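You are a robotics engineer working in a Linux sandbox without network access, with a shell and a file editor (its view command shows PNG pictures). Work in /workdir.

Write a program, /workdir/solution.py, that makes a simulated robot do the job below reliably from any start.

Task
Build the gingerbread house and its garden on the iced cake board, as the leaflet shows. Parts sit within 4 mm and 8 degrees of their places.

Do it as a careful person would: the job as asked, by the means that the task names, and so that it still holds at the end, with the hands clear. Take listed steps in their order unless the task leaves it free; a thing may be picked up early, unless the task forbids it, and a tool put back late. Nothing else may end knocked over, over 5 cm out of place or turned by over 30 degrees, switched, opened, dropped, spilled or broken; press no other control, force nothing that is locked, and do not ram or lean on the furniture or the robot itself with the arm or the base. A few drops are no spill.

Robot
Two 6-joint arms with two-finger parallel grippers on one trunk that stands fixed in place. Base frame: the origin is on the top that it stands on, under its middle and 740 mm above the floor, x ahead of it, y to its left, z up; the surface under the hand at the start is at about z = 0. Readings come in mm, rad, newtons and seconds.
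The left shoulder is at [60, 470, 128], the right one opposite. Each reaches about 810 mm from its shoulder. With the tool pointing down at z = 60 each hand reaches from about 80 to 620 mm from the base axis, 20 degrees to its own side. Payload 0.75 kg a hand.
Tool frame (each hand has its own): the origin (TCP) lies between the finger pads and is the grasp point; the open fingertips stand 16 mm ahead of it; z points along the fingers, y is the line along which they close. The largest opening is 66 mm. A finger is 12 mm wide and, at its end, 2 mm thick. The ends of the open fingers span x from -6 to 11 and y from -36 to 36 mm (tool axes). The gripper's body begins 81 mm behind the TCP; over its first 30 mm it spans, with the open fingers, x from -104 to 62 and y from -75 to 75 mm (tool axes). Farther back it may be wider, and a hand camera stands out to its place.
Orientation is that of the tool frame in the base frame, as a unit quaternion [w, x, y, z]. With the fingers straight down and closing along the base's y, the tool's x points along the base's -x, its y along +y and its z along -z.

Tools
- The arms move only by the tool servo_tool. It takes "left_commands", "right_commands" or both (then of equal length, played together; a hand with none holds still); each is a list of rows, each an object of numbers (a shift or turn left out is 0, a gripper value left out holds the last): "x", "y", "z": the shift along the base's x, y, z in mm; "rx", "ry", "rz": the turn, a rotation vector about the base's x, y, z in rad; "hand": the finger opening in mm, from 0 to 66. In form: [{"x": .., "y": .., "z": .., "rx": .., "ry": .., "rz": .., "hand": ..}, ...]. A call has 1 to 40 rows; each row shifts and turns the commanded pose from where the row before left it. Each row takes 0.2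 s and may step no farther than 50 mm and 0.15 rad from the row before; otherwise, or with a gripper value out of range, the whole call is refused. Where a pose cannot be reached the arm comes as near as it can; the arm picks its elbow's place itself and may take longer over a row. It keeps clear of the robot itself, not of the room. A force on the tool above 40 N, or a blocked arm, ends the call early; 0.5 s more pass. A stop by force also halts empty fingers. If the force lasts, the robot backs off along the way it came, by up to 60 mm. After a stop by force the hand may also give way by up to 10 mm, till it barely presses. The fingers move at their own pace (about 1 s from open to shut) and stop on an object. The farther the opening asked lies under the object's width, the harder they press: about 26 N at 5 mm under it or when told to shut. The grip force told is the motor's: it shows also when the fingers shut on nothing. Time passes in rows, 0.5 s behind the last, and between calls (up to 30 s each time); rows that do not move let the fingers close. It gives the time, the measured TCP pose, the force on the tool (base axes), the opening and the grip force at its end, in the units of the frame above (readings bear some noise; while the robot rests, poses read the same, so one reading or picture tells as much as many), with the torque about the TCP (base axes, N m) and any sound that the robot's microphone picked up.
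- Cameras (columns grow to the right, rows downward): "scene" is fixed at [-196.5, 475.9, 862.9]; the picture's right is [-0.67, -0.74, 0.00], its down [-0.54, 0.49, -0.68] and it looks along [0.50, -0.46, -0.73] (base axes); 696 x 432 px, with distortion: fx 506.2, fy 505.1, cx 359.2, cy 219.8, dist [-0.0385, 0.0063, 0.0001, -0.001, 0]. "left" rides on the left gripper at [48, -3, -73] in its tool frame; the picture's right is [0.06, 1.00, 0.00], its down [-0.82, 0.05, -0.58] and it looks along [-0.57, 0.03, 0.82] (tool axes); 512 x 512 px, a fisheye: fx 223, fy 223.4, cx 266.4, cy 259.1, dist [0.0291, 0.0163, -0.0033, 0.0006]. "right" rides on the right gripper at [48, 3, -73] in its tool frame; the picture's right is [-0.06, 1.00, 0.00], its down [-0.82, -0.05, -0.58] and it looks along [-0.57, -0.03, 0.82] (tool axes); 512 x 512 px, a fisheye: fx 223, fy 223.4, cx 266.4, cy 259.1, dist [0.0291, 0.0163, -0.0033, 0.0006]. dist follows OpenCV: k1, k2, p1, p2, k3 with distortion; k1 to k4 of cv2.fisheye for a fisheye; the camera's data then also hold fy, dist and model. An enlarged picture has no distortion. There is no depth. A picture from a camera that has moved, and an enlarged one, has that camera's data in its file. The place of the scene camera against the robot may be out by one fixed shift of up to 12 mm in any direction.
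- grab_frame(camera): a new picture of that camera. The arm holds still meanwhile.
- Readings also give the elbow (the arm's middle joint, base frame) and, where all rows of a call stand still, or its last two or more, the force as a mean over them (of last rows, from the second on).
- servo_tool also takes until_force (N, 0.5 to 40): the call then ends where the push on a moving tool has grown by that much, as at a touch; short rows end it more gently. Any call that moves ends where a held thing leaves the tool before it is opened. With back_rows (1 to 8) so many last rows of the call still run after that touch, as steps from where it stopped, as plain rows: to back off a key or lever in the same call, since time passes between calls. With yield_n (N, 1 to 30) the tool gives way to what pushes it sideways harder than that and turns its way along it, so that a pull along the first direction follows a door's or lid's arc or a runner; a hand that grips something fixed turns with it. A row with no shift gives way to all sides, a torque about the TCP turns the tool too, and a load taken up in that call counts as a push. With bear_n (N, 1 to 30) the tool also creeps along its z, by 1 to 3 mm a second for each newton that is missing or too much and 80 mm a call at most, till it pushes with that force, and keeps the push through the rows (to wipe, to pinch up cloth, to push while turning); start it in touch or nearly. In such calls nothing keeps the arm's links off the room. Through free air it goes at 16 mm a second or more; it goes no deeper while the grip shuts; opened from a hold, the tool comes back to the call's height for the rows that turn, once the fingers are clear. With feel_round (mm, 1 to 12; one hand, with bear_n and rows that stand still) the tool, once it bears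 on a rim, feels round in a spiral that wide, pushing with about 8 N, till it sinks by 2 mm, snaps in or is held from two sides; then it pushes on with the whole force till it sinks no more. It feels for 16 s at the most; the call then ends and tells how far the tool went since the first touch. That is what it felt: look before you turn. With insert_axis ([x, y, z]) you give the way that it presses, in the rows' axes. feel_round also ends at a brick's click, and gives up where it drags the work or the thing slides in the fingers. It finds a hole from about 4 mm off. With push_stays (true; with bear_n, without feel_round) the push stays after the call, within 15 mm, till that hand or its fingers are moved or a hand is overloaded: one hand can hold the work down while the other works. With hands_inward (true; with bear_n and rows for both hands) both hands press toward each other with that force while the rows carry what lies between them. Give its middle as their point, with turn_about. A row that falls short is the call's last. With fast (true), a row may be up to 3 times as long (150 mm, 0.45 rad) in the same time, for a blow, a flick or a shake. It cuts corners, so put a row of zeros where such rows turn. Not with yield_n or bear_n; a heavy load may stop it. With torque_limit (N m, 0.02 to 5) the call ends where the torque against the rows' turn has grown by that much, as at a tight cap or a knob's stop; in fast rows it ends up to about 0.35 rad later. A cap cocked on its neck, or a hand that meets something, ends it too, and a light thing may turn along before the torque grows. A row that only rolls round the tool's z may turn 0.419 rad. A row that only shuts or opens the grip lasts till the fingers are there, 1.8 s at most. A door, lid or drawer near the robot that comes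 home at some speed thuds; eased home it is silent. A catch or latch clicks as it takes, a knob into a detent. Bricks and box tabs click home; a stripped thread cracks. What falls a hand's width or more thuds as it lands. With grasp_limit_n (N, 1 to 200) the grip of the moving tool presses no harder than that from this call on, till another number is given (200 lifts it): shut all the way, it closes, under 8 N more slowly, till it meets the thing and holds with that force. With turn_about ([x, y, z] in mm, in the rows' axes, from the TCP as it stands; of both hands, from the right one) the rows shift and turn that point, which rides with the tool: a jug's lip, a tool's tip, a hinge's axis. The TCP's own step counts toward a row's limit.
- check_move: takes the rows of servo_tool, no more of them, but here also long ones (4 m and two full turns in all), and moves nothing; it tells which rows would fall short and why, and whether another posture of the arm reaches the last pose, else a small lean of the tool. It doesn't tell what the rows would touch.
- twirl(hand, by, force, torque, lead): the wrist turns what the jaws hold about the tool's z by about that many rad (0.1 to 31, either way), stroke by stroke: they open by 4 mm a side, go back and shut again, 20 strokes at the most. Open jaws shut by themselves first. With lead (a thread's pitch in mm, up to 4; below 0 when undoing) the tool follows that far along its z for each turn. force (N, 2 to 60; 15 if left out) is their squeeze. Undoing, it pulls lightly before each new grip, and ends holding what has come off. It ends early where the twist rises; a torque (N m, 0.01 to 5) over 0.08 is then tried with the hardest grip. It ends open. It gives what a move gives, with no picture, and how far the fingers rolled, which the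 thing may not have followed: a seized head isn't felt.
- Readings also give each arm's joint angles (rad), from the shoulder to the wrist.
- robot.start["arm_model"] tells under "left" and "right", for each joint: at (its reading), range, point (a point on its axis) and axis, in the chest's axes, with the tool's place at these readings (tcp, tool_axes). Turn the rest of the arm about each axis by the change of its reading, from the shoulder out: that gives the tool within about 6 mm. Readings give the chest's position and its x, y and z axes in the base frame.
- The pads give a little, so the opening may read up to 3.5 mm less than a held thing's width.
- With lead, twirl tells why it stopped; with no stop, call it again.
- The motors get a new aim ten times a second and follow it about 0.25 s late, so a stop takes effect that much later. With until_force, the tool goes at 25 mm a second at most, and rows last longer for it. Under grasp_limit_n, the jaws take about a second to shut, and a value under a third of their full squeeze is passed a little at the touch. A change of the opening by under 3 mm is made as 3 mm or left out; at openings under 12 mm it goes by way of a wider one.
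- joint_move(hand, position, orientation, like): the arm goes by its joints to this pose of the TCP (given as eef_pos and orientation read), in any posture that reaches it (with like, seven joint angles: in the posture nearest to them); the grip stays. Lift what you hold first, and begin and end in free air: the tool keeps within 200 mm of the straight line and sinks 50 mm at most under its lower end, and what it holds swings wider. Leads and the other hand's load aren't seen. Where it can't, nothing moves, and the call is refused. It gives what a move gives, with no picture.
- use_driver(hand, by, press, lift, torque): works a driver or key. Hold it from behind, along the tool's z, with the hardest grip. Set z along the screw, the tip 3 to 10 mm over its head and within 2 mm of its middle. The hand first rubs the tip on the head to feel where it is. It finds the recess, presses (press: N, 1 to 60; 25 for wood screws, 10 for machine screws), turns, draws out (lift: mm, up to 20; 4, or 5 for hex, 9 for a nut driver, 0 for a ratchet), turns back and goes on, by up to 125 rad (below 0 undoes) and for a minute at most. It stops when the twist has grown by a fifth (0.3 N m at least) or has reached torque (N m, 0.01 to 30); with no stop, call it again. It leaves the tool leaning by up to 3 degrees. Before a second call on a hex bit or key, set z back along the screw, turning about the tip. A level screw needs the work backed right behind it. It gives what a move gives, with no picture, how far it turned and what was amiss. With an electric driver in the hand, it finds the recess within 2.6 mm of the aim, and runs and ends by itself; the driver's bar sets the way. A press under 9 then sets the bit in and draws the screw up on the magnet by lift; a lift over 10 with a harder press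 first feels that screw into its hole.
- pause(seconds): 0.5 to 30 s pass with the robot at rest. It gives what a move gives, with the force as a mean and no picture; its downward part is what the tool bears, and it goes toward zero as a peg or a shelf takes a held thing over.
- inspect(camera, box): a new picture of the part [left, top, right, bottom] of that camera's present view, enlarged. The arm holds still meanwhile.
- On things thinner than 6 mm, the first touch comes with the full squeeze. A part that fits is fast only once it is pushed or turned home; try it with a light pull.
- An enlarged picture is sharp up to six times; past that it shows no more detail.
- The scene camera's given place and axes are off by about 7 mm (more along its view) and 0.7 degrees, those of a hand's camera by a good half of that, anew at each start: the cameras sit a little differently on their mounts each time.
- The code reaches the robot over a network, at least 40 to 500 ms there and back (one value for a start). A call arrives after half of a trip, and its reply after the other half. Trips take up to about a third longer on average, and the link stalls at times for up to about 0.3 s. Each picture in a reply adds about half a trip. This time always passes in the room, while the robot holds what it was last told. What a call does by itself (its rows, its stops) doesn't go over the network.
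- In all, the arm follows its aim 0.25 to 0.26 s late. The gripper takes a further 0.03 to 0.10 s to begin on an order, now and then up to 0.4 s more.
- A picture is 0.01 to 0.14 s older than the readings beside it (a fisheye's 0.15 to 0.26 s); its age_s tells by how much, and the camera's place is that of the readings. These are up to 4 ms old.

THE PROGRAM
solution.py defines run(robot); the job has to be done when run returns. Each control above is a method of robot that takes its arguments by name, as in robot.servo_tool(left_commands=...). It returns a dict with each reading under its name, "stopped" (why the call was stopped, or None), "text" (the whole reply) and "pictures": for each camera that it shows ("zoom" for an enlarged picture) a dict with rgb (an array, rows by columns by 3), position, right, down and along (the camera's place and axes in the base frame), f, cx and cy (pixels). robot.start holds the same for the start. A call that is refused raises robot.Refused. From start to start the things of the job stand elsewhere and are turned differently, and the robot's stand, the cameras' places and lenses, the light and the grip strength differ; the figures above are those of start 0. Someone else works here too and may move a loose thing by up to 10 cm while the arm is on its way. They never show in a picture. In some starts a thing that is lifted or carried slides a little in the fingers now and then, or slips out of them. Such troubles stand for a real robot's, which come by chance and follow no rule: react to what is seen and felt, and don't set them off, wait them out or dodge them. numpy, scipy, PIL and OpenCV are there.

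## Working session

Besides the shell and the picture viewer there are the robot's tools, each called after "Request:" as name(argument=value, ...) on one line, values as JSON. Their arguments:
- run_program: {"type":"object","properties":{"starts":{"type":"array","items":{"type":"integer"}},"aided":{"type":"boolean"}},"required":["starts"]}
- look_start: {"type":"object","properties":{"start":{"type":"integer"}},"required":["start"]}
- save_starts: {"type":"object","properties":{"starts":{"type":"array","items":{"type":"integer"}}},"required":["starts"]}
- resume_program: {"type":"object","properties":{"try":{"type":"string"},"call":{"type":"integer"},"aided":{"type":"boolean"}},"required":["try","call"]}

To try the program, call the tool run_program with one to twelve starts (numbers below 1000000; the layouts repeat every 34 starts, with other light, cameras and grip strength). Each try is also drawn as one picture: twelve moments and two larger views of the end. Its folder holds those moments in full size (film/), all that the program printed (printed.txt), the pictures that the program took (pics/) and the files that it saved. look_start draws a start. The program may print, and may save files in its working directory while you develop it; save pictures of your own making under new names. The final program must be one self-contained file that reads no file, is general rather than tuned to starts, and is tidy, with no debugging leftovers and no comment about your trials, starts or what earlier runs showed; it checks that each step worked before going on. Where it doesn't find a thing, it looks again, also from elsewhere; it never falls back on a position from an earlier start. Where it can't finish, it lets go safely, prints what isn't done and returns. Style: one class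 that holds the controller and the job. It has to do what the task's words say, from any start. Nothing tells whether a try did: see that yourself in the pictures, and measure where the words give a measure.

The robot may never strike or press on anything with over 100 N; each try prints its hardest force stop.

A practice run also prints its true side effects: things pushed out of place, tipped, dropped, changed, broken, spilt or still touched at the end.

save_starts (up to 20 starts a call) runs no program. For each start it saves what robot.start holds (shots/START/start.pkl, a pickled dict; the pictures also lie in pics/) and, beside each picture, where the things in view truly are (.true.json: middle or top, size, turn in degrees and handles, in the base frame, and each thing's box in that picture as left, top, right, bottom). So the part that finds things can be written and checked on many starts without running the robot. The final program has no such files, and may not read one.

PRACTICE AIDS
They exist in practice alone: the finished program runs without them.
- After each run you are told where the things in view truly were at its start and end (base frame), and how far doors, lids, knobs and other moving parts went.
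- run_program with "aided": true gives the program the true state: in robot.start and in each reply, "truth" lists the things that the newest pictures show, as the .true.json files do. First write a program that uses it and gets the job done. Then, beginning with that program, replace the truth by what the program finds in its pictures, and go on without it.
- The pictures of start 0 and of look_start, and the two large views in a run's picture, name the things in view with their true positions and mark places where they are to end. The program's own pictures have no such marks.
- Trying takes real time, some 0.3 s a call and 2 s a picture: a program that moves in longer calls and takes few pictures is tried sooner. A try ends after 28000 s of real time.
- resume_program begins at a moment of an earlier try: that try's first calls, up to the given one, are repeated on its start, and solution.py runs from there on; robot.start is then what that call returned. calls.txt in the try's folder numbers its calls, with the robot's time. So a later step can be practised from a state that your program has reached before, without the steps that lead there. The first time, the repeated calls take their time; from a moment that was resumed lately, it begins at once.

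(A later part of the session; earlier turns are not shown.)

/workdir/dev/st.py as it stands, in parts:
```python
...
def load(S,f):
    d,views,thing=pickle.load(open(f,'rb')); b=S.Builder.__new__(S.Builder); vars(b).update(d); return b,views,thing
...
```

```bash
cd /workdir; grep -n "TROUBLE\|DROP\|ROUTE\|PLACED\|EXAMINED\|SURVEY\|NOWAY\|text" runs/020_start102/log.txt | cut -c1-230 | sed -n 1,90p
```

```text
55:[79 263s] SURVEY 12 views 17 found
73:[79 264s] ROUTE window gable [('left', array([-0.,  0., 99.]), array([ 0.5 ,  0.  , -0.87])), ('right', array([14.,  0., 78.]), array([-0.71,  0.  , -0.71]))] 7.338107951410048
156:[155 388s] PLACED window gable attempt 0 True miss 0.60 mm 0.41 deg
157:[155 388s] ROUTE doorway gable [('left', array([ 0.,  0., 92.]), array([-0.5 ,  0.  , -0.87]))] 1.124427731476516
179:[175 421s] DROP doorway gable early [432. 343.  86.]
181:[177 423s] TROUBLE doorway gable induced drop
186:    if DROP.mode=='early': _drive(self,hand,postures[:4]); drop(self,hand)
214:[228 588s] SURVEY 19 views 16 found
231:[228 591s] ROUTE doorway gable [('left', array([36.,  0., 24.]), array([ 0.  ,  0.97, -0.26])), ('right', array([-7.,  0., 85.]), array([ 0.26,  0.  , -0.97]))] 15.507852079713668
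235:[232 610s] TROUBLE doorway gable the doorway gable is not where it was
281:[305 854s] SURVEY 30 views 16 found
298:[305 854s] TROUBLE doorway gable no doorway gable is found within reach
343:[376 1117s] SURVEY 30 views 16 found
360:[376 1118s] ROUTE doorway gable [('left', array([-0.,  0., 92.]), array([ 0.5 ,  0.  , -0.87]))] 1.136854770864797
374:[388 1142s] TROUBLE doorway gable the fingers did not shut on the doorway gable
421:[464 1353s] SURVEY 31 views 16 found
438:[464 1353s] ROUTE doorway gable [('left', array([ 0.,  0., 99.]), array([-0.5 ,  0.  , -0.87]))] 7.395114654404077
536:[551 1487s] PLACED doorway gable attempt 1 True miss 0.75 mm 0.13 deg
537:[551 1497s] ROUTE wall [('left', array([39.,  0., 53.]), array([-0.87,  0.  , -0.5 ])), ('right', array([13.,  0., 46.]), array([ 0.26,  0.  , -0.97]))] 11.949941995944052
644:[650 1671s] PLACED wall attempt 0 True miss 1.54 mm 2.01 deg
645:[650 1677s] ROUTE wall [('left', array([39.,  0., 53.]), array([-0.87,  0.  , -0.5 ])), ('right', array([13.,  0., 46.]), array([ 0.26,  0.  , -0.97]))] 11.632125643063251
656:[661 1702s] TROUBLE wall the wall lies otherwise than it seemed
666:[663 1709s] ROUTE wall [('left', array([46.,  0., 53.]), array([-0.97,  0.  , -0.26])), ('right', array([ 0.,  0., 46.]), array([ 0.,  0., -1.]))] 10.847105449544173
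672:[669 1720s] TROUBLE wall the wall lies otherwise than it seemed
682:[671 1725s] ROUTE wall [('left', array([-39.,   0.,  53.]), array([ 0.87,  0.  , -0.5 ])), ('right', array([-13.,   0.,  46.]), array([-0.26,  0.  , -0.97]))] 10.269078535306903
700:[688 1745s] TROUBLE wall the fingers did not shut on the wall
733:[738 1883s] SURVEY 19 views 14 found
748:[738 1886s] ROUTE wall [('left', array([52.,  0., 20.]), array([-0.5 ,  0.  , -0.87]))] 12.293971054768637
768:[756 1921s] DROP wall lift [361. 198.  35.]
770:[758 1924s] TROUBLE wall induced drop
775:    if DROP.mode=='lift': drop(self,hand)
780:[758 1926s] ROUTE wall [('left', array([51., -0., 20.]), array([-0.5 , -0.  , -0.86])), ('right', array([-52.,   0.,  53.]), array([ 0.71,  0.  , -0.71]))] 16.652082987535266
787:[763 1938s] TROUBLE wall the wall has swung round in the hand
797:[763 1939s] ROUTE wall [('left', array([50., -0., 19.]), array([-0.95,  0.01,  0.31])), ('right', array([-20.,   0.,  46.]), array([-0.26,  0.  , -0.97]))] 8.672144126308662
805:[771 1957s] TROUBLE wall the wall lies otherwise than it seemed
815:[771 1957s] ROUTE roof [('left', array([ 0.,  0., 14.]), array([ 0.13, -0.22, -0.97]))] 1.800769293655509
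816:[771 1957s] NOWAY 14.0 right [ 38.  13.  90.  68.  78. -96.] [ 17. -14.  98.  -0.  96.  17.] [(21, 6.8), (6, 40.0)]
819:[773 1971s] TROUBLE roof a move was stopped: out of reach
829:[776 1975s] ROUTE roof [('left', array([-0.,  0., 14.]), array([ 0.22, -0.13, -0.97]))] 1.9212581039328067
832:[779 1979s] TROUBLE roof a move was stopped: out of reach
842:[779 1980s] ROUTE roof [('left', array([-0.,  0., 14.]), array([ 0.22, -0.13, -0.97]))] 2.022684361003809
844:[781 1982s] TROUBLE roof a move was stopped: out of reach
854:[781 1983s] ROUTE roof [('left', array([ 0., -0., 14.]), array([ 0.13, -0.22, -0.97]))] 2.229273979162898
856:[783 1985s] TROUBLE roof a move was stopped: out of reach
866:[783 1985s] ROUTE roof [('left', array([-0.,  0., 16.]), array([ 0.35, -0.61, -0.71]))] 2.8915844977698093
868:[785 1988s] TROUBLE roof a move was stopped: out of reach
878:[785 1988s] ROUTE roof [('left', array([ 0.,  0., 14.]), array([ 0.13, -0.22, -0.97]))] 3.3082529850855
880:[787 1991s] TROUBLE roof a move was stopped: out of reach
890:[787 1991s] ROUTE roof [('left', array([ 0.,  0., 16.]), array([-0.35, -0.61, -0.71]))] 3.2919762068106984
958:[849 2107s] PLACED wall attempt 0 False miss 4.21 mm 9.86 deg
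959:[849 2107s] TROUBLE roof the wall does not sit in its place
969:[849 2108s] ROUTE roof [('left', array([ 0.,  0., 16.]), array([-0.35, -0.61, -0.71]))] 4.884619491591511
990:[867 2132s] DROP roof early [275. 326.  70.]
992:[869 2134s] TROUBLE roof induced drop
997:    if DROP.mode=='early': _drive(self,hand,postures[:4]); drop(self,hand)
1024:[916 2264s] SURVEY 18 views 14 found
1039:[916 2265s] ROUTE roof [('left', array([ 0.,  0., 16.]), array([-0.71,  0.  , -0.71]))] 6.110469095155428
1315:[1118 2618s] TROUBLE roof the roof does not go in
1330:[1124 2626s] ROUTE roof [('left', array([ 2., -2., 17.]), array([-0.72,  0.45, -0.53])), ('right', array([ 0., 28.,  3.]), array([-0.26, -0.97, -0.  ]))] 11.572112953861485
1525:[1270 2916s] TROUBLE roof a move was stopped: out of reach
1536:[1274 2920s] TROUBLE roof a move was stopped: out of reach
1547:[1278 2924s] TROUBLE roof a move was stopped: out of reach
1557:[1278 2924s] ROUTE chimney [('right', array([ 0.,  0., 24.]), array([ 0.87,  0.  , -0.5 ]))] 3.4300989104200776
1559:[1280 2938s] NOWAY 14.0 right [ 77.  47.  57. -47. 126.  -0.] [  53.   77.   11.   97.  167. -172.] [(-5, 2.5), (-46, -0.2)]
1560:[1280 2986s] NOWAY 5.0 right [ 77.  47.  57. -47. 126.  -0.] [  53.   77.   11.   97.  167. -172.] [(-5, 2.5), (-46, -0.2)]
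1561:[1280 2986s] TROUBLE chimney no free way for the right hand
1572:[1284 3016s] TROUBLE chimney a move was stopped: out of reach
1583:[1288 3020s] TROUBLE chimney a move was stopped: out of reach
1594:[1292 3023s] TROUBLE chimney a move was stopped: out of reach
1605:[1296 3027s] TROUBLE chimney a move was stopped: out of reach
1616:[1300 3031s] TROUBLE chimney a move was stopped: out of reach
1627:[1304 3035s] TROUBLE clearing the hands a move was stopped: out of reach
1638:[1308 3039s] TROUBLE clearing the hands a move was stopped: out of reach
1649:[1312 3043s] TROUBLE clearing the hands a move was stopped: out of reach
1660:[1316 3046s] TROUBLE clearing the hands a move was stopped: out of reach
1671:[1320 3050s] TROUBLE clearing the hands a move was stopped: out of reach
1682:[1324 3054s] TROUBLE clearing the hands a move was stopped: out of reach
```

View /workdir/runs/020_start102/film.png

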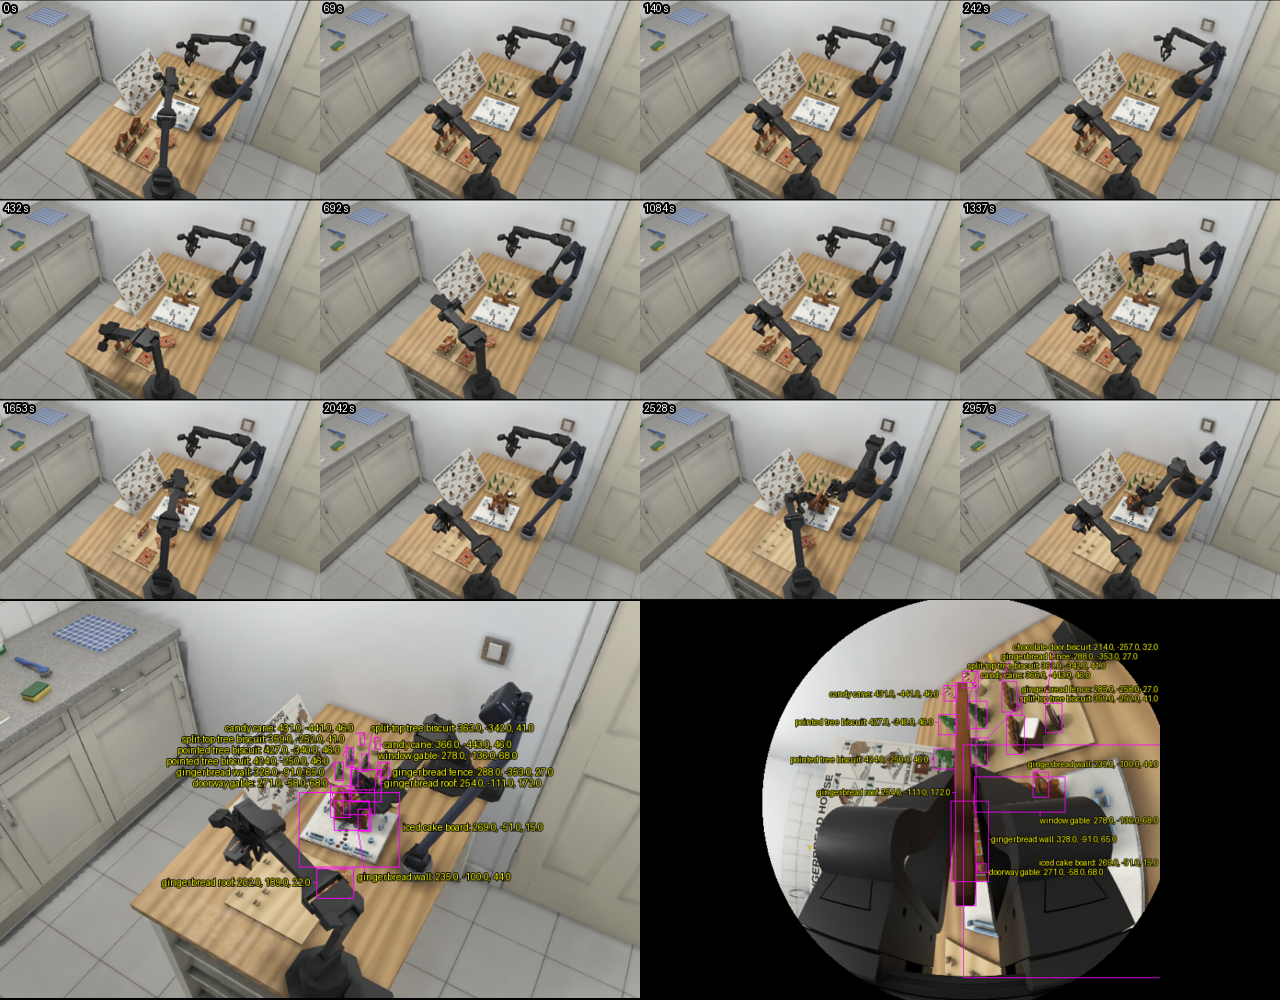

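```bash
cd /workdir; f=runs/020_start102/log.txt; grep -n "FOUND.*\(gable\|wall\)" $f | cut -c1-150 | head -30; sed -n '231,235p;360,374p;645,700p;748,806p' $f | grep -v "^ \|Traceback\|Runtime" | cut -c1-200
```

```text
57:[79 263s] FOUND window gable [426. 197.   8.] yaw 89 up 1.00 score 0.66 gain 4853
59:[79 263s] FOUND doorway gable [426. 344.   7.] yaw 90 up 1.00 score 0.70 gain 4692
60:[79 263s] FOUND wall [361. 343.   7.] yaw 90 up 1.00 score 0.73 gain 3560
61:[79 263s] FOUND wall [361. 197.   7.] yaw 91 up 1.00 score 0.74 gain 3435
217:[228 588s] FOUND doorway gable [232. 160.  14.] yaw 46 up 0.09 score 0.38 gain 8636
218:[228 588s] FOUND wall [362. 198.   8.] yaw 91 up 1.00 score 0.77 gain 6079
221:[228 588s] FOUND wall [360. 342.   9.] yaw 91 up 1.00 score 0.17 gain 390
284:[305 854s] FOUND doorway gable [289. 345.   9.] yaw -91 up -0.05 score 0.48 gain 16816
285:[305 854s] FOUND wall [362. 198.   9.] yaw 90 up 1.00 score 0.75 gain 10489
286:[305 854s] FOUND wall [202. 342.  12.] yaw 92 up 0.04 score 0.19 gain 1518
346:[376 1117s] FOUND wall [231. 159.  12.] yaw 46 up -0.06 score 0.49 gain 22343
347:[376 1117s] FOUND wall [215. 177.  10.] yaw -133 up 0.01 score 0.29 gain 5645
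348:[376 1117s] FOUND doorway gable [363. 201.   9.] yaw 89 up 1.00 score 0.59 gain 6256
422:[464 1353s] FOUND doorway gable [431. 337.  18.] yaw -91 up 0.58 score 0.41 gain 18233
425:[464 1353s] FOUND wall [359. 253.   8.] yaw 93 up 1.00 score 0.52 gain 6406
427:[464 1353s] FOUND wall [357. 342.   8.] yaw 90 up 1.00 score 0.37 gain 1506
736:[738 1883s] FOUND wall [361. 197.   7.] yaw 91 up 1.00 score 0.75 gain 7309
1029:[916 2264s] FOUND wall [ 345. -126.   13.] yaw 112 up 1.00 score 0.22 gain 430
[228 591s] ROUTE doorway gable [('left', array([36.,  0., 24.]), array([ 0.  ,  0.97, -0.26])), ('right', array([-7.,  0., 85.]), array([ 0.26,  0.  , -0.97]))] 15.507852079713668
[229 606s] way left 1 [ 61.  -5. 128.  -8.  48.  23.]
[231 609s]   see l doorway gable q0.24 [] moved [0. 0. 0.] [0. 0. 0.] err [208.8 120.7 -32.7] -44.1
[232 610s]   see l doorway gable q0.24 [] moved [0. 0. 0.] [0. 0. 0.] err [208.8 120.7 -32.7] -44.1
[232 610s] TROUBLE doorway gable the doorway gable is not where it was
[376 1118s] ROUTE doorway gable [('left', array([-0.,  0., 92.]), array([ 0.5 ,  0.  , -0.87]))] 1.136854770864797
[377 1132s] way left 1 [ 53.  29.  70. -18. 105. -38.]
[379 1136s]   see l doorway gable q0.67 ['143/203 0.27'] moved [0.7 1.4 1.6] [-1.1 -2.2  1.2] err [ 41.  130.6  13.6] 0.4
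[379 1136s]   app 24.17 lost 0.0 [-2.3   3.79  2.12] [-0.83 -2.73  1.28] None
[380 1137s]   app 8.32 lost 0.0 [-0.38  1.27  0.71] [-0.57 -1.14  0.65] [10.8, -15.5, 1.4]
[381 1137s]   app 3.02 lost 0.0 [-0.26  0.9   0.5 ] [-0.25 -0.7   0.28] [10.3, -15.3, 1.3]
[382 1138s]   app 0.84 lost 0.0 [ 0.1  -0.01 -0.  ] [-0.07 -0.13  0.03] [10.8, -16.6, 0.4]
[383 1139s]   see l doorway gable q0.63 ['136/203 1.24'] moved [-0.4 -0.  -0.4] [0.1 0.  0.1] err [ 41.5 130.7  13.2] 0.5
[383 1139s]   app 18.20 lost 0.0 [-0.73 -0.28 -0.19] [ 0.02 -0.1   0.09] None
[384 1140s]   app 8.07 lost 0.0 [-0.51 -0.46 -0.27] [ 0.02 -0.11  0.11] [10.0, -14.7, 0.6]
[385 1140s]   app 3.81 lost 0.0 [-0.94  0.51  0.24] [0.35 0.07 0.09] [9.6, -13.4, 0.9]
[386 1141s]   app -0.56 lost 0.0 [0.67 0.44 0.27] [ 0.02 -0.11  0.13] [10.3, -14.9, -1.0]
[387 1141s]   app -0.71 lost 0.0 [ 0.09 -0.29 -0.16] [ 0.02 -0.07 -0.03] [7.6, -11.2, -1.9]
[388 1142s] grasped 0.0 7.0 [-0.05  0.63 -0.46] [-0.02  0.07  0.03]
[388 1142s] TROUBLE doorway gable the fingers did not shut on the doorway gable
[650 1677s] ROUTE wall [('left', array([39.,  0., 53.]), array([-0.87,  0.  , -0.5 ])), ('right', array([13.,  0., 46.]), array([ 0.26,  0.  , -0.97]))] 11.632125643063251
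[650 1678s] way right 2 [ 17. -14.  98.  -0.  96.  17.]
[652 1686s] way left 2 [ -8.   7. 133.  67.  70.  43.]
[655 1696s]   see l wall q0.65 ['84/159 0.16'] moved [0.4 0.  2. ] [-0.5 -0.  -3.1] err [ -4.5 -56.4   1.7] 0.1
[655 1696s]   app 23.76 lost 0.0 [ 1.25 -0.5   0.98] [-0.55  0.73 -3.19] None
[656 1697s]   app 9.33 lost 0.0 [ 1.96 -0.45  0.97] [-0.57  0.44 -1.42] [-9.6, 0.4, 2.0]
[657 1697s]   app 3.77 lost 0.0 [ 0.3  -0.15  0.29] [-0.42  0.29 -0.39] [-10.2, 0.4, 3.0]
[658 1698s]   app 1.47 lost 0.0 [-0.93 -0.02 -0.07] [-0.27  0.08 -0.27] [-9.2, 0.9, 2.7]
[659 1699s]   see l wall q0.44 ['61/135 0.37'] moved [-0.2 -0.  -0.4] [-0.2  0.5  0.1] err [ -4.6 -56.5   1.3] 0.2
[660 1701s]   see l wall q0.55 ['39/68 0.42'] moved [ 0.2 -0.2 -1.1] [-1.3  0.3  0.1] err [ -4.9 -56.9   0.6] 0.2
[661 1702s]   see l wall q0.69 ['48/140 0.15'] moved [ 0.5 -5.4  1.9] [21.3 -0.6 -2.1] err [ -3.2 -40.7   0.7] -1.8
[661 1702s] TROUBLE wall the wall lies otherwise than it seemed
[663 1709s] ROUTE wall [('left', array([46.,  0., 53.]), array([-0.97,  0.  , -0.26])), ('right', array([ 0.,  0., 46.]), array([ 0.,  0., -1.]))] 10.847105449544173
[664 1711s] way left 1 [  -1.    4.  127.   62.   70. -126.]
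[667 1717s]   see l wall q0.59 ['103/123 0.95'] moved [ -1.1 -20.1  -5.5] [-1.4  1.2  1.5] err [ -1.  -21.3  -4.6] -0.7
[668 1719s]   see l wall q0.75 ['16/65 0.11'] moved [-5.3 -0.3 -0. ] [ 0.2 -4.9 16.2] err [  1.6 -40.7   0.6] -5.1
[669 1720s]   see l wall q0.75 ['47/157 0.27'] moved [-0.  -3.6 -1. ] [ 6.9  0.  -0. ] err [  2.4 -33.8  -1.9] -5.4
[669 1720s]   round 0 of 0
[669 1720s] TROUBLE wall the wall lies otherwise than it seemed
[671 1725s] ROUTE wall [('left', array([-39.,   0.,  53.]), array([ 0.87,  0.  , -0.5 ])), ('right', array([-13.,   0.,  46.]), array([-0.26,  0.  , -0.97]))] 10.269078535306903
[672 1727s] way left 2 [ 13.   1. 118.  38.  64.  83.]
[675 1733s]   see l wall q0.46 ['62/117 0.11'] moved [ 6.  -3.2  1.2] [-2.7 -1.6  2.4] err [ -3.2 -31.3   0. ] -2.1
[676 1734s]   see l wall q0.61 ['56/99 0.15'] moved [ 3.5 -4.6  3.5] [2.9 0.7 3.1] err [ -1.5 -27.5   0.9] -2.7
[677 1735s]   see l wall q0.53 ['100/164 0.20'] moved [ 0.5 -4.3  2.9] [-4.1 -0.2  0.2] err [ -1.8 -25.    4.8] -2.3
[677 1735s]   app 23.27 lost 0.0 [ 1.67 -7.54  4.7 ] [-1.5   1.91  3.4 ] None
[678 1737s]   app 8.66 lost 0.0 [ 1.65 -2.52  1.49] [-0.47  0.04  1.41] [-0.8, 1.6, 5.0]
[679 1737s]   app 4.66 lost 0.0 [-0.45 -0.56  0.39] [0.09 0.04 0.54] [0.9, 0.8, 5.7]
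[680 1738s]   app 0.55 lost 0.0 [ 0.81  0.12 -0.14] [-0.08 -0.05  0.24] [2.9, 0.4, 5.1]
[681 1739s]   see l wall q0.54 ['63/112 0.17'] moved [ 1.1 -6.1 -0.6] [-5.1 -0.9 -0.2] err [ -2.  -21.3   5.3] -2.0
[682 1740s]   see l wall q0.55 ['56/91 0.13'] moved [ 0.6 -2.   2.1] [-1.3  0.1 -0.5] err [ -2.1 -23.6   7.2] -2.8
[683 1741s]   see l wall q0.55 ['118/175 0.16'] moved [ 0.2 -0.9  1.3] [-2.6  0.1  0.4] err [ -2.4 -23.9   9. ] -2.5
[683 1741s]   app 19.40 lost 0.0 [ 1.32  0.6  -0.5 ] [-5.15 -0.82 -0.1 ] None
[684 1742s]   app 10.13 lost 0.0 [-1.23  1.61 -1.01] [-1.73  0.19  0.1 ] [0.3, -0.9, 5.5]
[685 1743s]   app 3.82 lost 0.0 [-0.47  0.13 -0.05] [-0.89 -0.18  0.14] [1.0, -0.7, 5.3]
[686 1743s]   app 1.71 lost 0.0 [ 0.04  0.22 -0.15] [-0.27  0.27  0.24] [2.4, 1.2, 5.1]
[687 1744s]   app -0.01 lost 0.0 [ 0.38  0.34 -0.25] [-0.34  0.19  0.27] [2.1, 0.9, 5.9]
[688 1745s] grasped 0.4 7.0 [-0.35 -0.38  0.3 ] [ 0.34 -0.19 -0.27]
[688 1745s] TROUBLE wall the fingers did not shut on the wall
[738 1886s] ROUTE wall [('left', array([52.,  0., 20.]), array([-0.5 ,  0.  , -0.87]))] 12.293971054768637
[739 1900s] way left 1 [ 16.  -1. 123.  37.  54. -92.]
[741 1905s]   see l wall q0.82 ['165/167 0.20'] moved [-0.4  1.   1.5] [-0.   0.3 -0.7] err [-0.3 -1.1  0.3] 0.1
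[741 1905s]   app 22.25 lost 0.0 [ 0.61  0.11 -0.06] [-0.07  0.32  0.02] None
[742 1906s]   app 9.54 lost 0.0 [-0.54  0.55 -0.31] [0.09 0.47 0.  ] [1.6, 0.4, 6.0]
[743 1906s]   app 4.55 lost 0.0 [-0.56  0.18 -0.1 ] [0.11 0.48 0.09] [2.4, 0.1, 5.3]
[744 1907s]   app 1.29 lost 0.0 [-0.1  -0.16  0.09] [0.01 0.38 0.04] [1.7, 0.1, 5.7]
[745 1908s]   see l wall q0.79 ['195/197 0.22'] moved [-0.2  0.1  0.1] [ 0.   0.1 -0. ] err [-0.1 -1.2  0.4] 0.1
[745 1908s]   app 42.12 lost 0.0 [-0.64 -0.06  0.03] [ 0.04  0.5  -0.03] None
[746 1909s]   app 19.45 lost 0.0 [-0.02 -0.56  0.32] [0.04 0.47 0.01] [1.4, 1.6, 5.9]
[747 1910s]   app 6.67 lost 0.0 [ 1.76 -0.77  0.43] [-0.01 -0.32 -0.02] [-3.0, 2.4, 3.9]
[748 1911s]   app 2.43 lost 0.0 [-0.81  1.06 -0.61] [ 0.15 -0.16 -0.06] [-8.8, 5.5, 2.9]
[749 1911s]   app -0.21 lost 0.0 [-0.92  0.33 -0.19] [ 0.06  0.18 -0.31] [-0.6, 2.0, 3.0]
[750 1912s]   app -0.47 lost 0.0 [-0.61  0.2  -0.11] [ 0.06  0.18 -0.31] [-0.9, 1.6, 3.2]
[751 1914s] grasped 5.2 7.0 [ 0.57 -0.42 -0.3 ] [-0.06 -0.18  0.31]
[752 1916s]   down lost 0.2 h 25.5 [ 1.51 -0.76  0.  ] [-0.33 -0.45  0.2 ] [2.2, -0.9, -11.1]
[753 1917s]   down lost 0.0 h 19.8 [ 1.39 -1.05  0.  ] [-0.4  -0.51  0.22] [0.3, -0.7, -9.6]
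[754 1919s]   down lost 0.0 h 13.8 [ 0.64 -0.6   0.  ] [-0.33 -0.46  0.03] [1.7, -0.1, -8.9]
[755 1920s]   down lost 0.0 h 7.6 [-1.23  0.48  0.  ] [-0.15 -0.27  0.05] [0.3, -0.7, -9.5]
[756 1921s]   down lost 0.0 h 1.4 [-0.69  0.31  0.  ] [-0.15 -0.11  0.  ] [1.0, -0.9, -8.3]
[756 1921s] DROP wall lift [361. 198.  35.]
[758 1924s] after drop 4.4 0
[758 1924s] TROUBLE wall induced drop
[758 1926s] ROUTE wall [('left', array([51., -0., 20.]), array([-0.5 , -0.  , -0.86])), ('right', array([-52.,   0.,  53.]), array([ 0.71,  0.  , -0.71]))] 16.652082987535266
[758 1926s] way left 1 [ 43.  14.  83.  51.  75. -85.]
[761 1933s]   squash 0.815 width 4.4 of 7.0
[761 1933s]   see l wall q0.46 ['90/190 0.30'] moved [ 0.6  1.  -2. ] [ 1.1 -0.5 -0.3] err [-5.1 -5.  26.3] -0.2
[762 1936s]   see l wall q0.86 ['65/89 0.72'] moved [-1.6 -1.9  1.1] [-2.4  1.5  0.9] err [-10.7 -12.4 -35.1] 1.3
[763 1938s]   squash 0.827 width 4.4 of 7.0
[763 1938s]   see l wall q0.73 ['97/190 0.93'] moved [-0.1 -0.7  0.7] [ 0.5 -0.5  0.2] err [-10.6 -12.5 -34.8] 1.8
[763 1938s] TROUBLE wall the wall has swung round in the hand
[763 1939s] ROUTE wall [('left', array([50., -0., 19.]), array([-0.95,  0.01,  0.31])), ('right', array([-20.,   0.,  46.]), array([-0.26,  0.  , -0.97]))] 8.672144126308662
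[763 1939s] way left 1 [67.  8. 68. -2. 76.  8.]
[765 1946s]   squash 0.850 width 4.4 of 7.0
[765 1946s]   see l wall q0.63 ['121/182 0.98'] moved [ 1.4 -2.   1.2] [-0.5 -0.3 -0.7] err [  8.1 -22.6 -24.1] 3.5
[766 1947s] way right 1 [ 38.  13.  90.  68.  78. -96.]
[769 1954s]   see r wall q0.39 [] moved [0. 0. 0.] [0. 0. 0.] err [  8.9 -22.8 -24. ] 3.2
[770 1955s]   see r wall q0.78 ['76/95 0.61'] moved [-2.8  4.5 -2.9] [ 0.5  0.1 -0.5] err [-0.  -0.7 15. ] 0.4
[771 1957s]   see r wall q0.73 ['183/197 0.61'] moved [ 0.4 -0.6 -3.8] [-3.6 -2.3  0.1] err [ 0.6 -1.9 11.9] 0.5
[771 1957s] TROUBLE wall the wall lies otherwise than it seemed
```

```bash
cd /workdir; cat > dev/truthat.py <<'E'
"""truthat.py run name [lo hi]: changes of the true pose of the things with that name"""
import sys,pickle,numpy as np
rows=pickle.load(open('/workdir/runs/%s/rows.pkl'%sys.argv[1],'rb')); lo,hi=(int(a) for a in sys.argv[3:5]) if len(sys.argv)>3 else (0,9999)
last=[]
for n,r in enumerate(rows,1):
    if lo<=n<=hi:
        for t in r[2].get('truth') or []:
            if sys.argv[2] in t['name']:
                key=tuple(t['centre'])+(t['yaw'],)
                if not any(np.abs(np.array(key)-k).max()<2.5 for k in last[-4:]):
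                    last.append(key); print(n,{k:v for k,v in t.items() if k not in('box','name','handles')})
E
python3 dev/truthat.py 020_start102 doorway 150 470; python3 dev/truthat.py 020_start102 wall 640 780 | head -40
```

```text
150 {'centre': [425.0, 342.0, 64.0], 'size': [129.0, 7.0, 108.0], 'yaw': -90.0, 'tilt': 0, 'foot_top_z': [10.0, 118.0]}
169 {'centre': [425.0, 342.0, 68.0], 'size': [129.0, 7.0, 108.0], 'yaw': -90.0, 'tilt': 0, 'foot_top_z': [14.0, 122.0]}
170 {'centre': [424.0, 342.0, 72.0], 'size': [129.0, 7.0, 108.0], 'yaw': -90.0, 'tilt': 0, 'foot_top_z': [18.0, 126.0]}
171 {'centre': [423.0, 342.0, 77.0], 'size': [129.0, 7.0, 108.0], 'yaw': -90.0, 'tilt': 0, 'foot_top_z': [23.0, 131.0]}
172 {'centre': [424.0, 342.0, 82.0], 'size': [129.0, 7.0, 108.0], 'yaw': -90.0, 'tilt': 1, 'foot_top_z': [28.0, 136.0]}
173 {'centre': [424.0, 341.0, 89.0], 'size': [129.0, 7.0, 108.0], 'yaw': -90.0, 'tilt': 0, 'foot_top_z': [35.0, 143.0]}
174 {'centre': [423.0, 341.0, 95.0], 'size': [129.0, 7.0, 108.0], 'yaw': -90.0, 'tilt': 0, 'foot_top_z': [41.0, 149.0]}
175 {'centre': [424.0, 342.0, 141.0], 'size': [129.0, 7.0, 108.0], 'yaw': -90.0, 'tilt': 7, 'foot_top_z': [86.0, 195.0]}
176 {'centre': [386.0, 338.0, 52.0], 'size': [129.0, 7.0, 108.0], 'yaw': -90.0, 'tilt': 52, 'foot_top_z': [16.0, 88.0]}
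640 {'centre': [230.0, -102.0, 44.0], 'size': [116.0, 7.0, 60.0], 'yaw': -84.0, 'tilt': 0, 'foot_top_z': [14.0, 74.0]}
640 {'centre': [360.0, 198.0, 40.0], 'size': [116.0, 7.0, 60.0], 'yaw': -90.0, 'tilt': 0, 'foot_top_z': [10.0, 70.0]}
752 {'centre': [359.0, 199.0, 43.0], 'size': [116.0, 7.0, 60.0], 'yaw': -90.0, 'tilt': 0, 'foot_top_z': [13.0, 73.0]}
753 {'centre': [359.0, 199.0, 48.0], 'size': [116.0, 7.0, 60.0], 'yaw': -90.0, 'tilt': 0, 'foot_top_z': [18.0, 78.0]}
754 {'centre': [360.0, 199.0, 54.0], 'size': [116.0, 7.0, 60.0], 'yaw': -90.0, 'tilt': 0, 'foot_top_z': [24.0, 84.0]}
755 {'centre': [230.0, -103.0, 44.0], 'size': [116.0, 7.0, 60.0], 'yaw': -84.0, 'tilt': 0, 'foot_top_z': [14.0, 74.0]}
755 {'centre': [362.0, 197.0, 60.0], 'size': [116.0, 7.0, 60.0], 'yaw': -90.0, 'tilt': 0, 'foot_top_z': [30.0, 91.0]}
756 {'centre': [361.0, 198.0, 67.0], 'size': [116.0, 7.0, 60.0], 'yaw': -90.0, 'tilt': 0, 'foot_top_z': [36.0, 97.0]}
757 {'centre': [360.0, 202.0, 40.0], 'size': [116.0, 7.0, 60.0], 'yaw': -91.0, 'tilt': 0, 'foot_top_z': [10.0, 70.0]}
760 {'centre': [264.0, -6.0, 231.0], 'size': [116.0, 7.0, 60.0], 'yaw': -120.0, 'tilt': 20, 'foot_top_z': [183.0, 279.0]}
761 {'centre': [230.0, -103.0, 44.0], 'size': [116.0, 7.0, 60.0], 'yaw': -84.0, 'tilt': 0, 'foot_top_z': [14.0, 74.0]}
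764 {'centre': [279.0, -20.0, 273.0], 'size': [116.0, 7.0, 60.0], 'yaw': -61.0, 'tilt': 2, 'foot_top_z': [241.0, 306.0]}
768 {'centre': [279.0, -20.0, 277.0], 'size': [116.0, 7.0, 60.0], 'yaw': -61.0, 'tilt': 3, 'foot_top_z': [244.0, 310.0]}
772 {'centre': [278.0, -19.0, 280.0], 'size': [116.0, 7.0, 60.0], 'yaw': -61.0, 'tilt': 3, 'foot_top_z': [247.0, 313.0]}
773 {'centre': [269.0, 62.0, 131.0], 'size': [116.0, 7.0, 60.0], 'yaw': 75.0, 'tilt': 23, 'foot_top_z': [92.0, 170.0]}
774 {'centre': [230.0, -103.0, 44.0], 'size': [116.0, 7.0, 60.0], 'yaw': -84.0, 'tilt': 0, 'foot_top_z': [14.0, 74.0]}
779 {'centre': [263.0, 66.0, 121.0], 'size': [116.0, 7.0, 60.0], 'yaw': 79.0, 'tilt': 26, 'foot_top_z': [81.0, 160.0]}
```

```bash
cd /workdir; f=runs/020_start102/log.txt; sed -n '815,845p;1505,1548p' $f | cut -c1-200; cat dev/reads.py
```

```text
[771 1957s] ROUTE roof [('left', array([ 0.,  0., 14.]), array([ 0.13, -0.22, -0.97]))] 1.800769293655509
[771 1957s] NOWAY 14.0 right [ 38.  13.  90.  68.  78. -96.] [ 17. -14.  98.  -0.  96.  17.] [(21, 6.8), (6, 40.0)]
[771 1958s] way right 2 [ 17. -14.  98.  -0.  96.  17.]
[772 1965s] way left 1 [ 83.  70.  11. -52. 139. 171.]
[773 1971s] TROUBLE roof a move was stopped: out of reach
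  File "solution.py", line 2298, in drive
    _drive(self,hand,postures)
    ~~~~~~^^^^^^^^^^^^^^^^^^^^
  File "solution.py", line 1517, in drive
    self.send(hand, rows[k:k + 40])
    ~~~~~~~~~^^^^^^^^^^^^^^^^^^^^^^
  File "solution.py", line 1496, in send
    raise RuntimeError('a move was stopped: %s' % (reply['stopped'] or 'out of reach'))
RuntimeError: a move was stopped: out of reach
[776 1975s] ROUTE roof [('left', array([-0.,  0., 14.]), array([ 0.22, -0.13, -0.97]))] 1.9212581039328067
[776 1975s] way right 1 [ 17. -14.  98.  -0.  96.  17.]
[777 1977s] way left 1 [ 83.  70.  11. -52. 139. 171.]
[779 1979s] TROUBLE roof a move was stopped: out of reach
  File "solution.py", line 2298, in drive
    _drive(self,hand,postures)
    ~~~~~~^^^^^^^^^^^^^^^^^^^^
  File "solution.py", line 1517, in drive
    self.send(hand, rows[k:k + 40])
    ~~~~~~~~~^^^^^^^^^^^^^^^^^^^^^^
  File "solution.py", line 1496, in send
    raise RuntimeError('a move was stopped: %s' % (reply['stopped'] or 'out of reach'))
RuntimeError: a move was stopped: out of reach
[779 1980s] ROUTE roof [('left', array([-0.,  0., 14.]), array([ 0.22, -0.13, -0.97]))] 2.022684361003809
[779 1980s] way left 1 [ 83.  70.  11. -52. 139. 171.]
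[781 1982s] TROUBLE roof a move was stopped: out of reach
  File "solution.py", line 2298, in drive
[1254 2886s]   app 8.70 lost 0.0 [0.08 1.52 0.15] [ 0.04 -0.54 -0.68] None
[1255 2889s]   app 5.48 lost 0.0 [-0.49 -1.32 -0.41] [-0.1   0.21 -0.6 ] [-4.2, -16.4, 0.3]
[1256 2891s]   app 2.46 lost 0.0 [ 0.14 -0.86  0.04] [-0.2   0.18 -0.41] [-2.4, 6.1, 5.8]
[1257 2893s]   app 2.11 lost 0.8 [ 0.18 -0.86  0.06] [-0.27  0.27 -0.28] [-3.6, -6.5, 6.3]
[1258 2894s]   app 1.08 lost 0.7 [ 0.3  -0.07  0.2 ] [-0.08  0.26 -0.28] [-2.7, 6.2, 9.6]
[1259 2896s]   down lost 1.0 h 18.6 [ 0.05 -1.47 -0.06] [-0.26  0.06 -0.44] [-6.2, -7.6, 8.1]
[1260 2898s]   down lost 1.9 h 17.9 [-0.47 -0.71 -0.35] [-0.27  0.07 -0.25] [-5.3, 4.5, 11.3]
[1261 2900s]   down lost 2.6 h 17.0 [-0.46 -0.04 -0.3 ] [-0.2   0.2  -0.18] [-5.7, 1.7, 14.7]
[1262 2901s]   down lost 3.1 h 16.0 [-0.78 -0.75 -0.57] [-0.48  0.21 -0.38] [-8.6, -0.6, 15.8]
[1265 2905s]   squash 0.937 width 5.5 of 7.0
[1265 2905s]   see r board q0.82 ['80/93 0.27'] moved [ 0.2  0.  -0. ] [ 0. -0.  0.] 
[1265 2905s]   see l board q0.47 ['2/81 1.36'] moved [-0. -0. -0.] [-0.  0. -0.] 
[1265 2905s]   see rl window gable q0.77 ['60/69 0.20', '15/28 0.54'] moved [-0.1 -0.1  0.1] [ 0.1  0.1 -0.4] err [-1.3 -0.9  0.9] -0.2
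[1265 2905s]   see rl doorway gable q0.55 ['0/6 9.00', '31/61 1.07'] moved [ 0.6  0.8 -0.1] [-1.7  3.4  0.8] err [-1.5 -0.1  3.1] 1.3
[1265 2906s]   see rl roof q0.75 ['85/104 0.37', '220/240 0.26'] moved [-0.   0.5  0.2] [1.  0.3 0.3] err [-4.  -1.9  0.1] -0.3
[1265 2906s] DOWN 4 True height 17.8 top 15.0
[1266 2910s]   app 4.25 lost 0.0 [3.71 0.87 2.51] [-1.5  -0.61 -3.82] [5.4, 15.2, -0.2]
[1267 2912s]   app 2.82 lost 0.3 [-1.28  0.25 -0.83] [-1.07  0.02 -1.8 ] [-4.8, -19.4, 1.0]
[1268 2913s]   app 2.33 lost 1.0 [-1.39  0.8  -0.86] [-1.    0.15 -1.73] [1.2, 5.1, 2.7]
[1269 2914s]   app 1.85 lost 1.6 [-0.86  2.45 -0.41] [-0.73  0.37 -1.11] [-5.0, -17.5, 2.2]
[1270 2916s] TROUBLE roof a move was stopped: out of reach
  File "solution.py", line 2298, in drive
    _drive(self,hand,postures)
    ~~~~~~^^^^^^^^^^^^^^^^^^^^
  File "solution.py", line 1517, in drive
    self.send(hand, rows[k:k + 40])
    ~~~~~~~~~^^^^^^^^^^^^^^^^^^^^^^
  File "solution.py", line 1496, in send
    raise RuntimeError('a move was stopped: %s' % (reply['stopped'] or 'out of reach'))
RuntimeError: a move was stopped: out of reach
[1273 2920s]   down lost 0.0 h 17.8 [-0.77  1.78 -0.39] [ 0.03 -0.1  -0.22] [5.0, 20.6, -0.2]
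[1274 2920s] TROUBLE roof a move was stopped: out of reach
  File "solution.py", line 2298, in drive
    _drive(self,hand,postures)
    ~~~~~~^^^^^^^^^^^^^^^^^^^^
  File "solution.py", line 1517, in drive
    self.send(hand, rows[k:k + 40])
    ~~~~~~~~~^^^^^^^^^^^^^^^^^^^^^^
  File "solution.py", line 1496, in send
    raise RuntimeError('a move was stopped: %s' % (reply['stopped'] or 'out of reach'))
RuntimeError: a move was stopped: out of reach
[1277 2923s]   down lost 0.0 h 18.2 [0.52 2.52 0.51] [ 0.46  0.04 -0.4 ] [2.6, 11.5, 0.1]
[1278 2924s] TROUBLE roof a move was stopped: out of reach
  File "solution.py", line 2298, in drive
import sys,pickle,numpy as np
np.set_printoptions(precision=1,suppress=True,linewidth=200,legacy='1.25')
run,h,lo,hi,name=sys.argv[1],sys.argv[2],int(sys.argv[3]),int(sys.argv[4]),sys.argv[5]
rows=pickle.load(open(f'runs/{run}/rows.pkl','rb'))
for n in range(lo,hi):
    nm,k,r=rows[n-1]
    if h+'_eef_pos' in r: print(n,np.array(r[h+'_eef_pos']),np.array(r[h+'_orientation'])*100,r[h+'_width'],r[h+'_ft_force'],len(k.get(h+'_commands',[])),np.array([sum(x.get(a,0) for x in k.get(h+'_commands',[])) for a in 'xyz']))
    elif r.get('truth'): print(n,[(t['centre'],t['yaw'],t['tilt']) for t in r['truth'] if name in t['name']])
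```

```bash
cd /workdir; f=runs/020_start106/log.txt; grep -n "TROUBLE\|DROP\|ROUTE\|PLACED\|EXAMINED\|SURVEY\|NOWAY\|text\|grasped" $f | cut -c1-200; python3 dev/truthat.py 020_start106 board | cut -c1-130;  python3 dev/truthat.py 020_start106 "door b" | cut -c1-130 | head -20
```

```text
53:[74 253s] SURVEY 12 views 17 found
71:[74 253s] ROUTE door [('right', array([ 0.,  0., 31.]), array([ 0.,  0., -1.]))] 0.00021852499655117263
84:[86 282s] grasped 6.1 7.0 [-0.14  0.16  0.74] [ 0.33 -0.29 -0.09]
92:[93 294s] DROP door early [ 225. -189.   49.]
94:[95 298s] TROUBLE door induced drop
99:    if DROP.mode=='early': _drive(self,hand,postures[:4]); drop(self,hand)
126:[139 474s] SURVEY 18 views 17 found
144:[139 475s] ROUTE door [('right', array([ 0.,  0., 15.]), array([-0.  , -0.97,  0.26])), ('left', array([ 0.,  0., 36.]), array([ 0.,  0., -1.]))] 10.552451901090862
161:[154 514s] TROUBLE door a move was stopped: stopped in row 2 (right hand): the force on the tool passed its limit at 44 N (the readings are from after the stop); the commanded pose is now the meas
171:[157 518s] ROUTE door [('right', array([ 0.,  3., 15.]), array([-0., -1., -0.])), ('left', array([-0.,  0., 36.]), array([ 0.5 ,  0.  , -0.87]))] 15.035395410014994
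184:[169 534s] grasped 22.7 24 [-0.19  0.24 -0.19] [-0.32  0.29 -0.09]
204:[188 575s] grasped 5.8 7.0 [-0.08  0.82 -0.19] [-0.32  0.23 -0.13]
245:[226 649s] PLACED door attempt 0 True miss 0.99 mm 0.90 deg
246:[226 650s] ROUTE split-top tree [('right', array([ 0.,  0., 24.]), array([ 0.,  0., -1.]))] 0.2637441040056228
261:[241 674s] grasped 6.4 7.0 [ 0.2  -0.35 -0.79] [ 0.24 -0.18 -0.03]
268:[248 704s] DROP split-top tree late [ 371. -106.   44.]
270:[250 709s] TROUBLE split-top tree induced drop
280:[250 709s] ROUTE split-top tree [('right', array([-1., -0., 21.]), array([-0., -0., -1.]))] 2.333891462960318
282:[252 719s] TROUBLE split-top tree a move was stopped: stopped in row 21 (right hand): the held thing left the tool; the commanded pose is now the measured one
292:[252 719s] ROUTE split-top tree [('right', array([-1., -0., 21.]), array([-0., -0., -1.]))] 3.833891462960318
294:[254 728s] TROUBLE split-top tree a move was stopped: stopped in row 10 (right hand): the held thing left the tool; the commanded pose is now the measured one
309:[263 759s] TROUBLE split-top tree the board is not where it was
329:[271 783s] EXAMINED split-top tree 2 True miss 0.37 mm 0.78 deg
330:[271 785s] ROUTE split-top tree [('right', array([-0., -0., 25.]), array([ 0.  ,  0.5 , -0.87]))] 6.427772275369721
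344:[285 812s] grasped 42.2 43 [ 0.02 -0.45  0.8 ] [ 0.18 -0.01  0.01]
352:[292 829s] DROP split-top tree early [ 359. -300.  101.]
354:[294 833s] TROUBLE split-top tree induced drop
359:    if DROP.mode=='early': _drive(self,hand,postures[:4]); drop(self,hand)
387:[341 974s] SURVEY 19 views 15 found
403:[341 975s] ROUTE split-top tree [('right', array([ 0.,  0., 25.]), array([-0.  , -0.5 , -0.87]))] 7.62325919128977
404:[342 992s] NOWAY 14.0 right [ 17. -14.  98.  -0.  96.  17.] [  44.  -11.  138.  -35.   34. -113.] [(6, 40.0), (1, 14.0)]
417:[354 1007s] grasped 42.2 43 [ 0.29 -0.02 -0.46] [ 0.25 -0.18  0.02]
456:[387 1086s] PLACED split-top tree attempt 0 True miss 0.73 mm 0.43 deg
457:[387 1089s] ROUTE pointed tree [('right', array([-0., -0., 25.]), array([ 0.  ,  0.26, -0.97]))] 3.2582391778608697
471:[401 1117s] grasped 42.2 43 [ 0.34 -0.18  1.31] [ 0.2  -0.19 -0.23]
477:[406 1126s] DROP pointed tree lift [ 424. -212.   38.]
479:[408 1132s] TROUBLE pointed tree induced drop
484:    if DROP.mode=='lift': drop(self,hand)
512:[454 1281s] SURVEY 19 views 14 found
527:[454 1283s] ROUTE pointed tree [('right', array([ 0.,  0., 25.]), array([-0.  , -0.26, -0.97]))] 3.275975503621562
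546:[472 1318s] grasped 42.2 43 [-0.37  0.01  0.74] [ 0.08 -0.34  0.09]
611:[526 1413s] PLACED pointed tree attempt 0 True miss 1.72 mm 0.24 deg
612:[526 1416s] ROUTE pointed tree [('right', array([-14.,   0.,  28.]), array([ 0.5 ,  0.  , -0.87]))] 5.481636256242062
625:[539 1439s] grasped 6.4 7.0 [ 0.18 -0.39  1.17] [ 0.07 -0.39  0.11]
632:[545 1450s] DROP pointed tree lift [ 423. -213.   41.]
634:[547 1455s] TROUBLE pointed tree induced drop
639:    if DROP.mode=='lift': drop(self,hand)
644:[547 1455s] ROUTE pointed tree [('right', array([-13.,   0.,  27.]), array([ 0.5 ,  0.  , -0.86]))] 5.118693661038799
646:[549 1461s] TROUBLE pointed tree a move was stopped: stopped in row 5 (right hand): the held thing left the tool; the commanded pose is now the measured one
679:[595 1605s] SURVEY 19 views 13 found
693:[595 1606s] ROUTE pointed tree [('right', array([14.,  0., 28.]), array([-0.5 ,  0.  , -0.87]))] 5.444745574419766
712:[613 1641s] grasped 6.1 7.0 [-0.24 -0.51 -0.87] [ 0.04 -0.    0.13]
784:[676 1769s] PLACED pointed tree attempt 0 True miss 1.65 mm 0.41 deg
1 {'centre': [319.0, -1.0, 15.0], 'size': [276.0, 236.0, 30.0], 'yaw': -89.0, 'tilt': 0, 'foot_top_z': [0.0, 30.0]}
252 {'centre': [358.0, 10.0, 15.0], 'size': [276.0, 236.0, 30.0], 'yaw': -108.0, 'tilt': 0, 'foot_top_z': [0.0, 30.0]}
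254 {'centre': [356.0, 6.0, 15.0], 'size': [276.0, 236.0, 30.0], 'yaw': -109.0, 'tilt': 0, 'foot_top_z': [0.0, 30.0]}
1 {'centre': [215.0, -205.0, 32.0], 'size': [24.0, 7.0, 44.0], 'yaw': -90.0, 'tilt': 0, 'foot_top_z': [10.0, 54.0]}
87 {'centre': [215.0, -207.0, 35.0], 'size': [24.0, 7.0, 44.0], 'yaw': -90.0, 'tilt': 1, 'foot_top_z': [13.0, 57.0]}
88 {'centre': [215.0, -205.0, 41.0], 'size': [24.0, 7.0, 44.0], 'yaw': -90.0, 'tilt': 1, 'foot_top_z': [19.0, 64.0]}
89 {'centre': [215.0, -205.0, 47.0], 'size': [24.0, 7.0, 44.0], 'yaw': -90.0, 'tilt': 1, 'foot_top_z': [25.0, 69.0]}
90 {'centre': [215.0, -204.0, 53.0], 'size': [24.0, 7.0, 44.0], 'yaw': -90.0, 'tilt': 0, 'foot_top_z': [31.0, 75.0]}
91 {'centre': [215.0, -206.0, 58.0], 'size': [24.0, 7.0, 44.0], 'yaw': -90.0, 'tilt': 0, 'foot_top_z': [36.0, 80.0]}
92 {'centre': [215.0, -203.0, 65.0], 'size': [24.0, 7.0, 44.0], 'yaw': -90.0, 'tilt': 0, 'foot_top_z': [43.0, 87.0]}
93 {'centre': [223.0, -188.0, 70.0], 'size': [24.0, 7.0, 44.0], 'yaw': -96.0, 'tilt': 0, 'foot_top_z': [48.0, 92.0]}
94 {'centre': [209.0, -174.0, 14.0], 'size': [24.0, 7.0, 44.0], 'yaw': -179.0, 'tilt': 90, 'foot_top_z': [10.0, 17.0]}
170 {'centre': [208.0, -175.0, 18.0], 'size': [24.0, 7.0, 44.0], 'yaw': -180.0, 'tilt': 90, 'foot_top_z': [14.0, 22.0]}
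171 {'centre': [210.0, -174.0, 24.0], 'size': [24.0, 7.0, 44.0], 'yaw': -180.0, 'tilt': 91, 'foot_top_z': [20.0, 28.0]}
172 {'centre': [210.0, -172.0, 31.0], 'size': [24.0, 7.0, 44.0], 'yaw': -180.0, 'tilt': 90, 'foot_top_z': [27.0, 34.0]}
173 {'centre': [210.0, -172.0, 35.0], 'size': [24.0, 7.0, 44.0], 'yaw': -180.0, 'tilt': 90, 'foot_top_z': [31.0, 39.0]}
174 {'centre': [208.0, -172.0, 42.0], 'size': [24.0, 7.0, 44.0], 'yaw': 180.0, 'tilt': 90, 'foot_top_z': [39.0, 46.0]}
175 {'centre': [272.0, 0.0, 256.0], 'size': [24.0, 7.0, 44.0], 'yaw': -165.0, 'tilt': 44, 'foot_top_z': [235.0, 277.0]}
177 {'centre': [273.0, 0.0, 259.0], 'size': [24.0, 7.0, 44.0], 'yaw': -165.0, 'tilt': 44, 'foot_top_z': [238.0, 280.0]}
179 {'centre': [273.0, 0.0, 263.0], 'size': [24.0, 7.0, 44.0], 'yaw': -165.0, 'tilt': 44, 'foot_top_z': [242.0, 284.0]}
187 {'centre': [274.0, 0.0, 266.0], 'size': [24.0, 7.0, 44.0], 'yaw': -165.0, 'tilt': 44, 'foot_top_z': [245.0, 287.0]}
193 {'centre': [289.0, 28.0, 79.0], 'size': [24.0, 7.0, 44.0], 'yaw': -20.0, 'tilt': 10, 'foot_top_z': [55.0, 102.0]}
194 {'centre': [294.0, 20.0, 65.0], 'size': [24.0, 7.0, 44.0], 'yaw': 1.0, 'tilt': 0, 'foot_top_z': [43.0, 87.0]}
```

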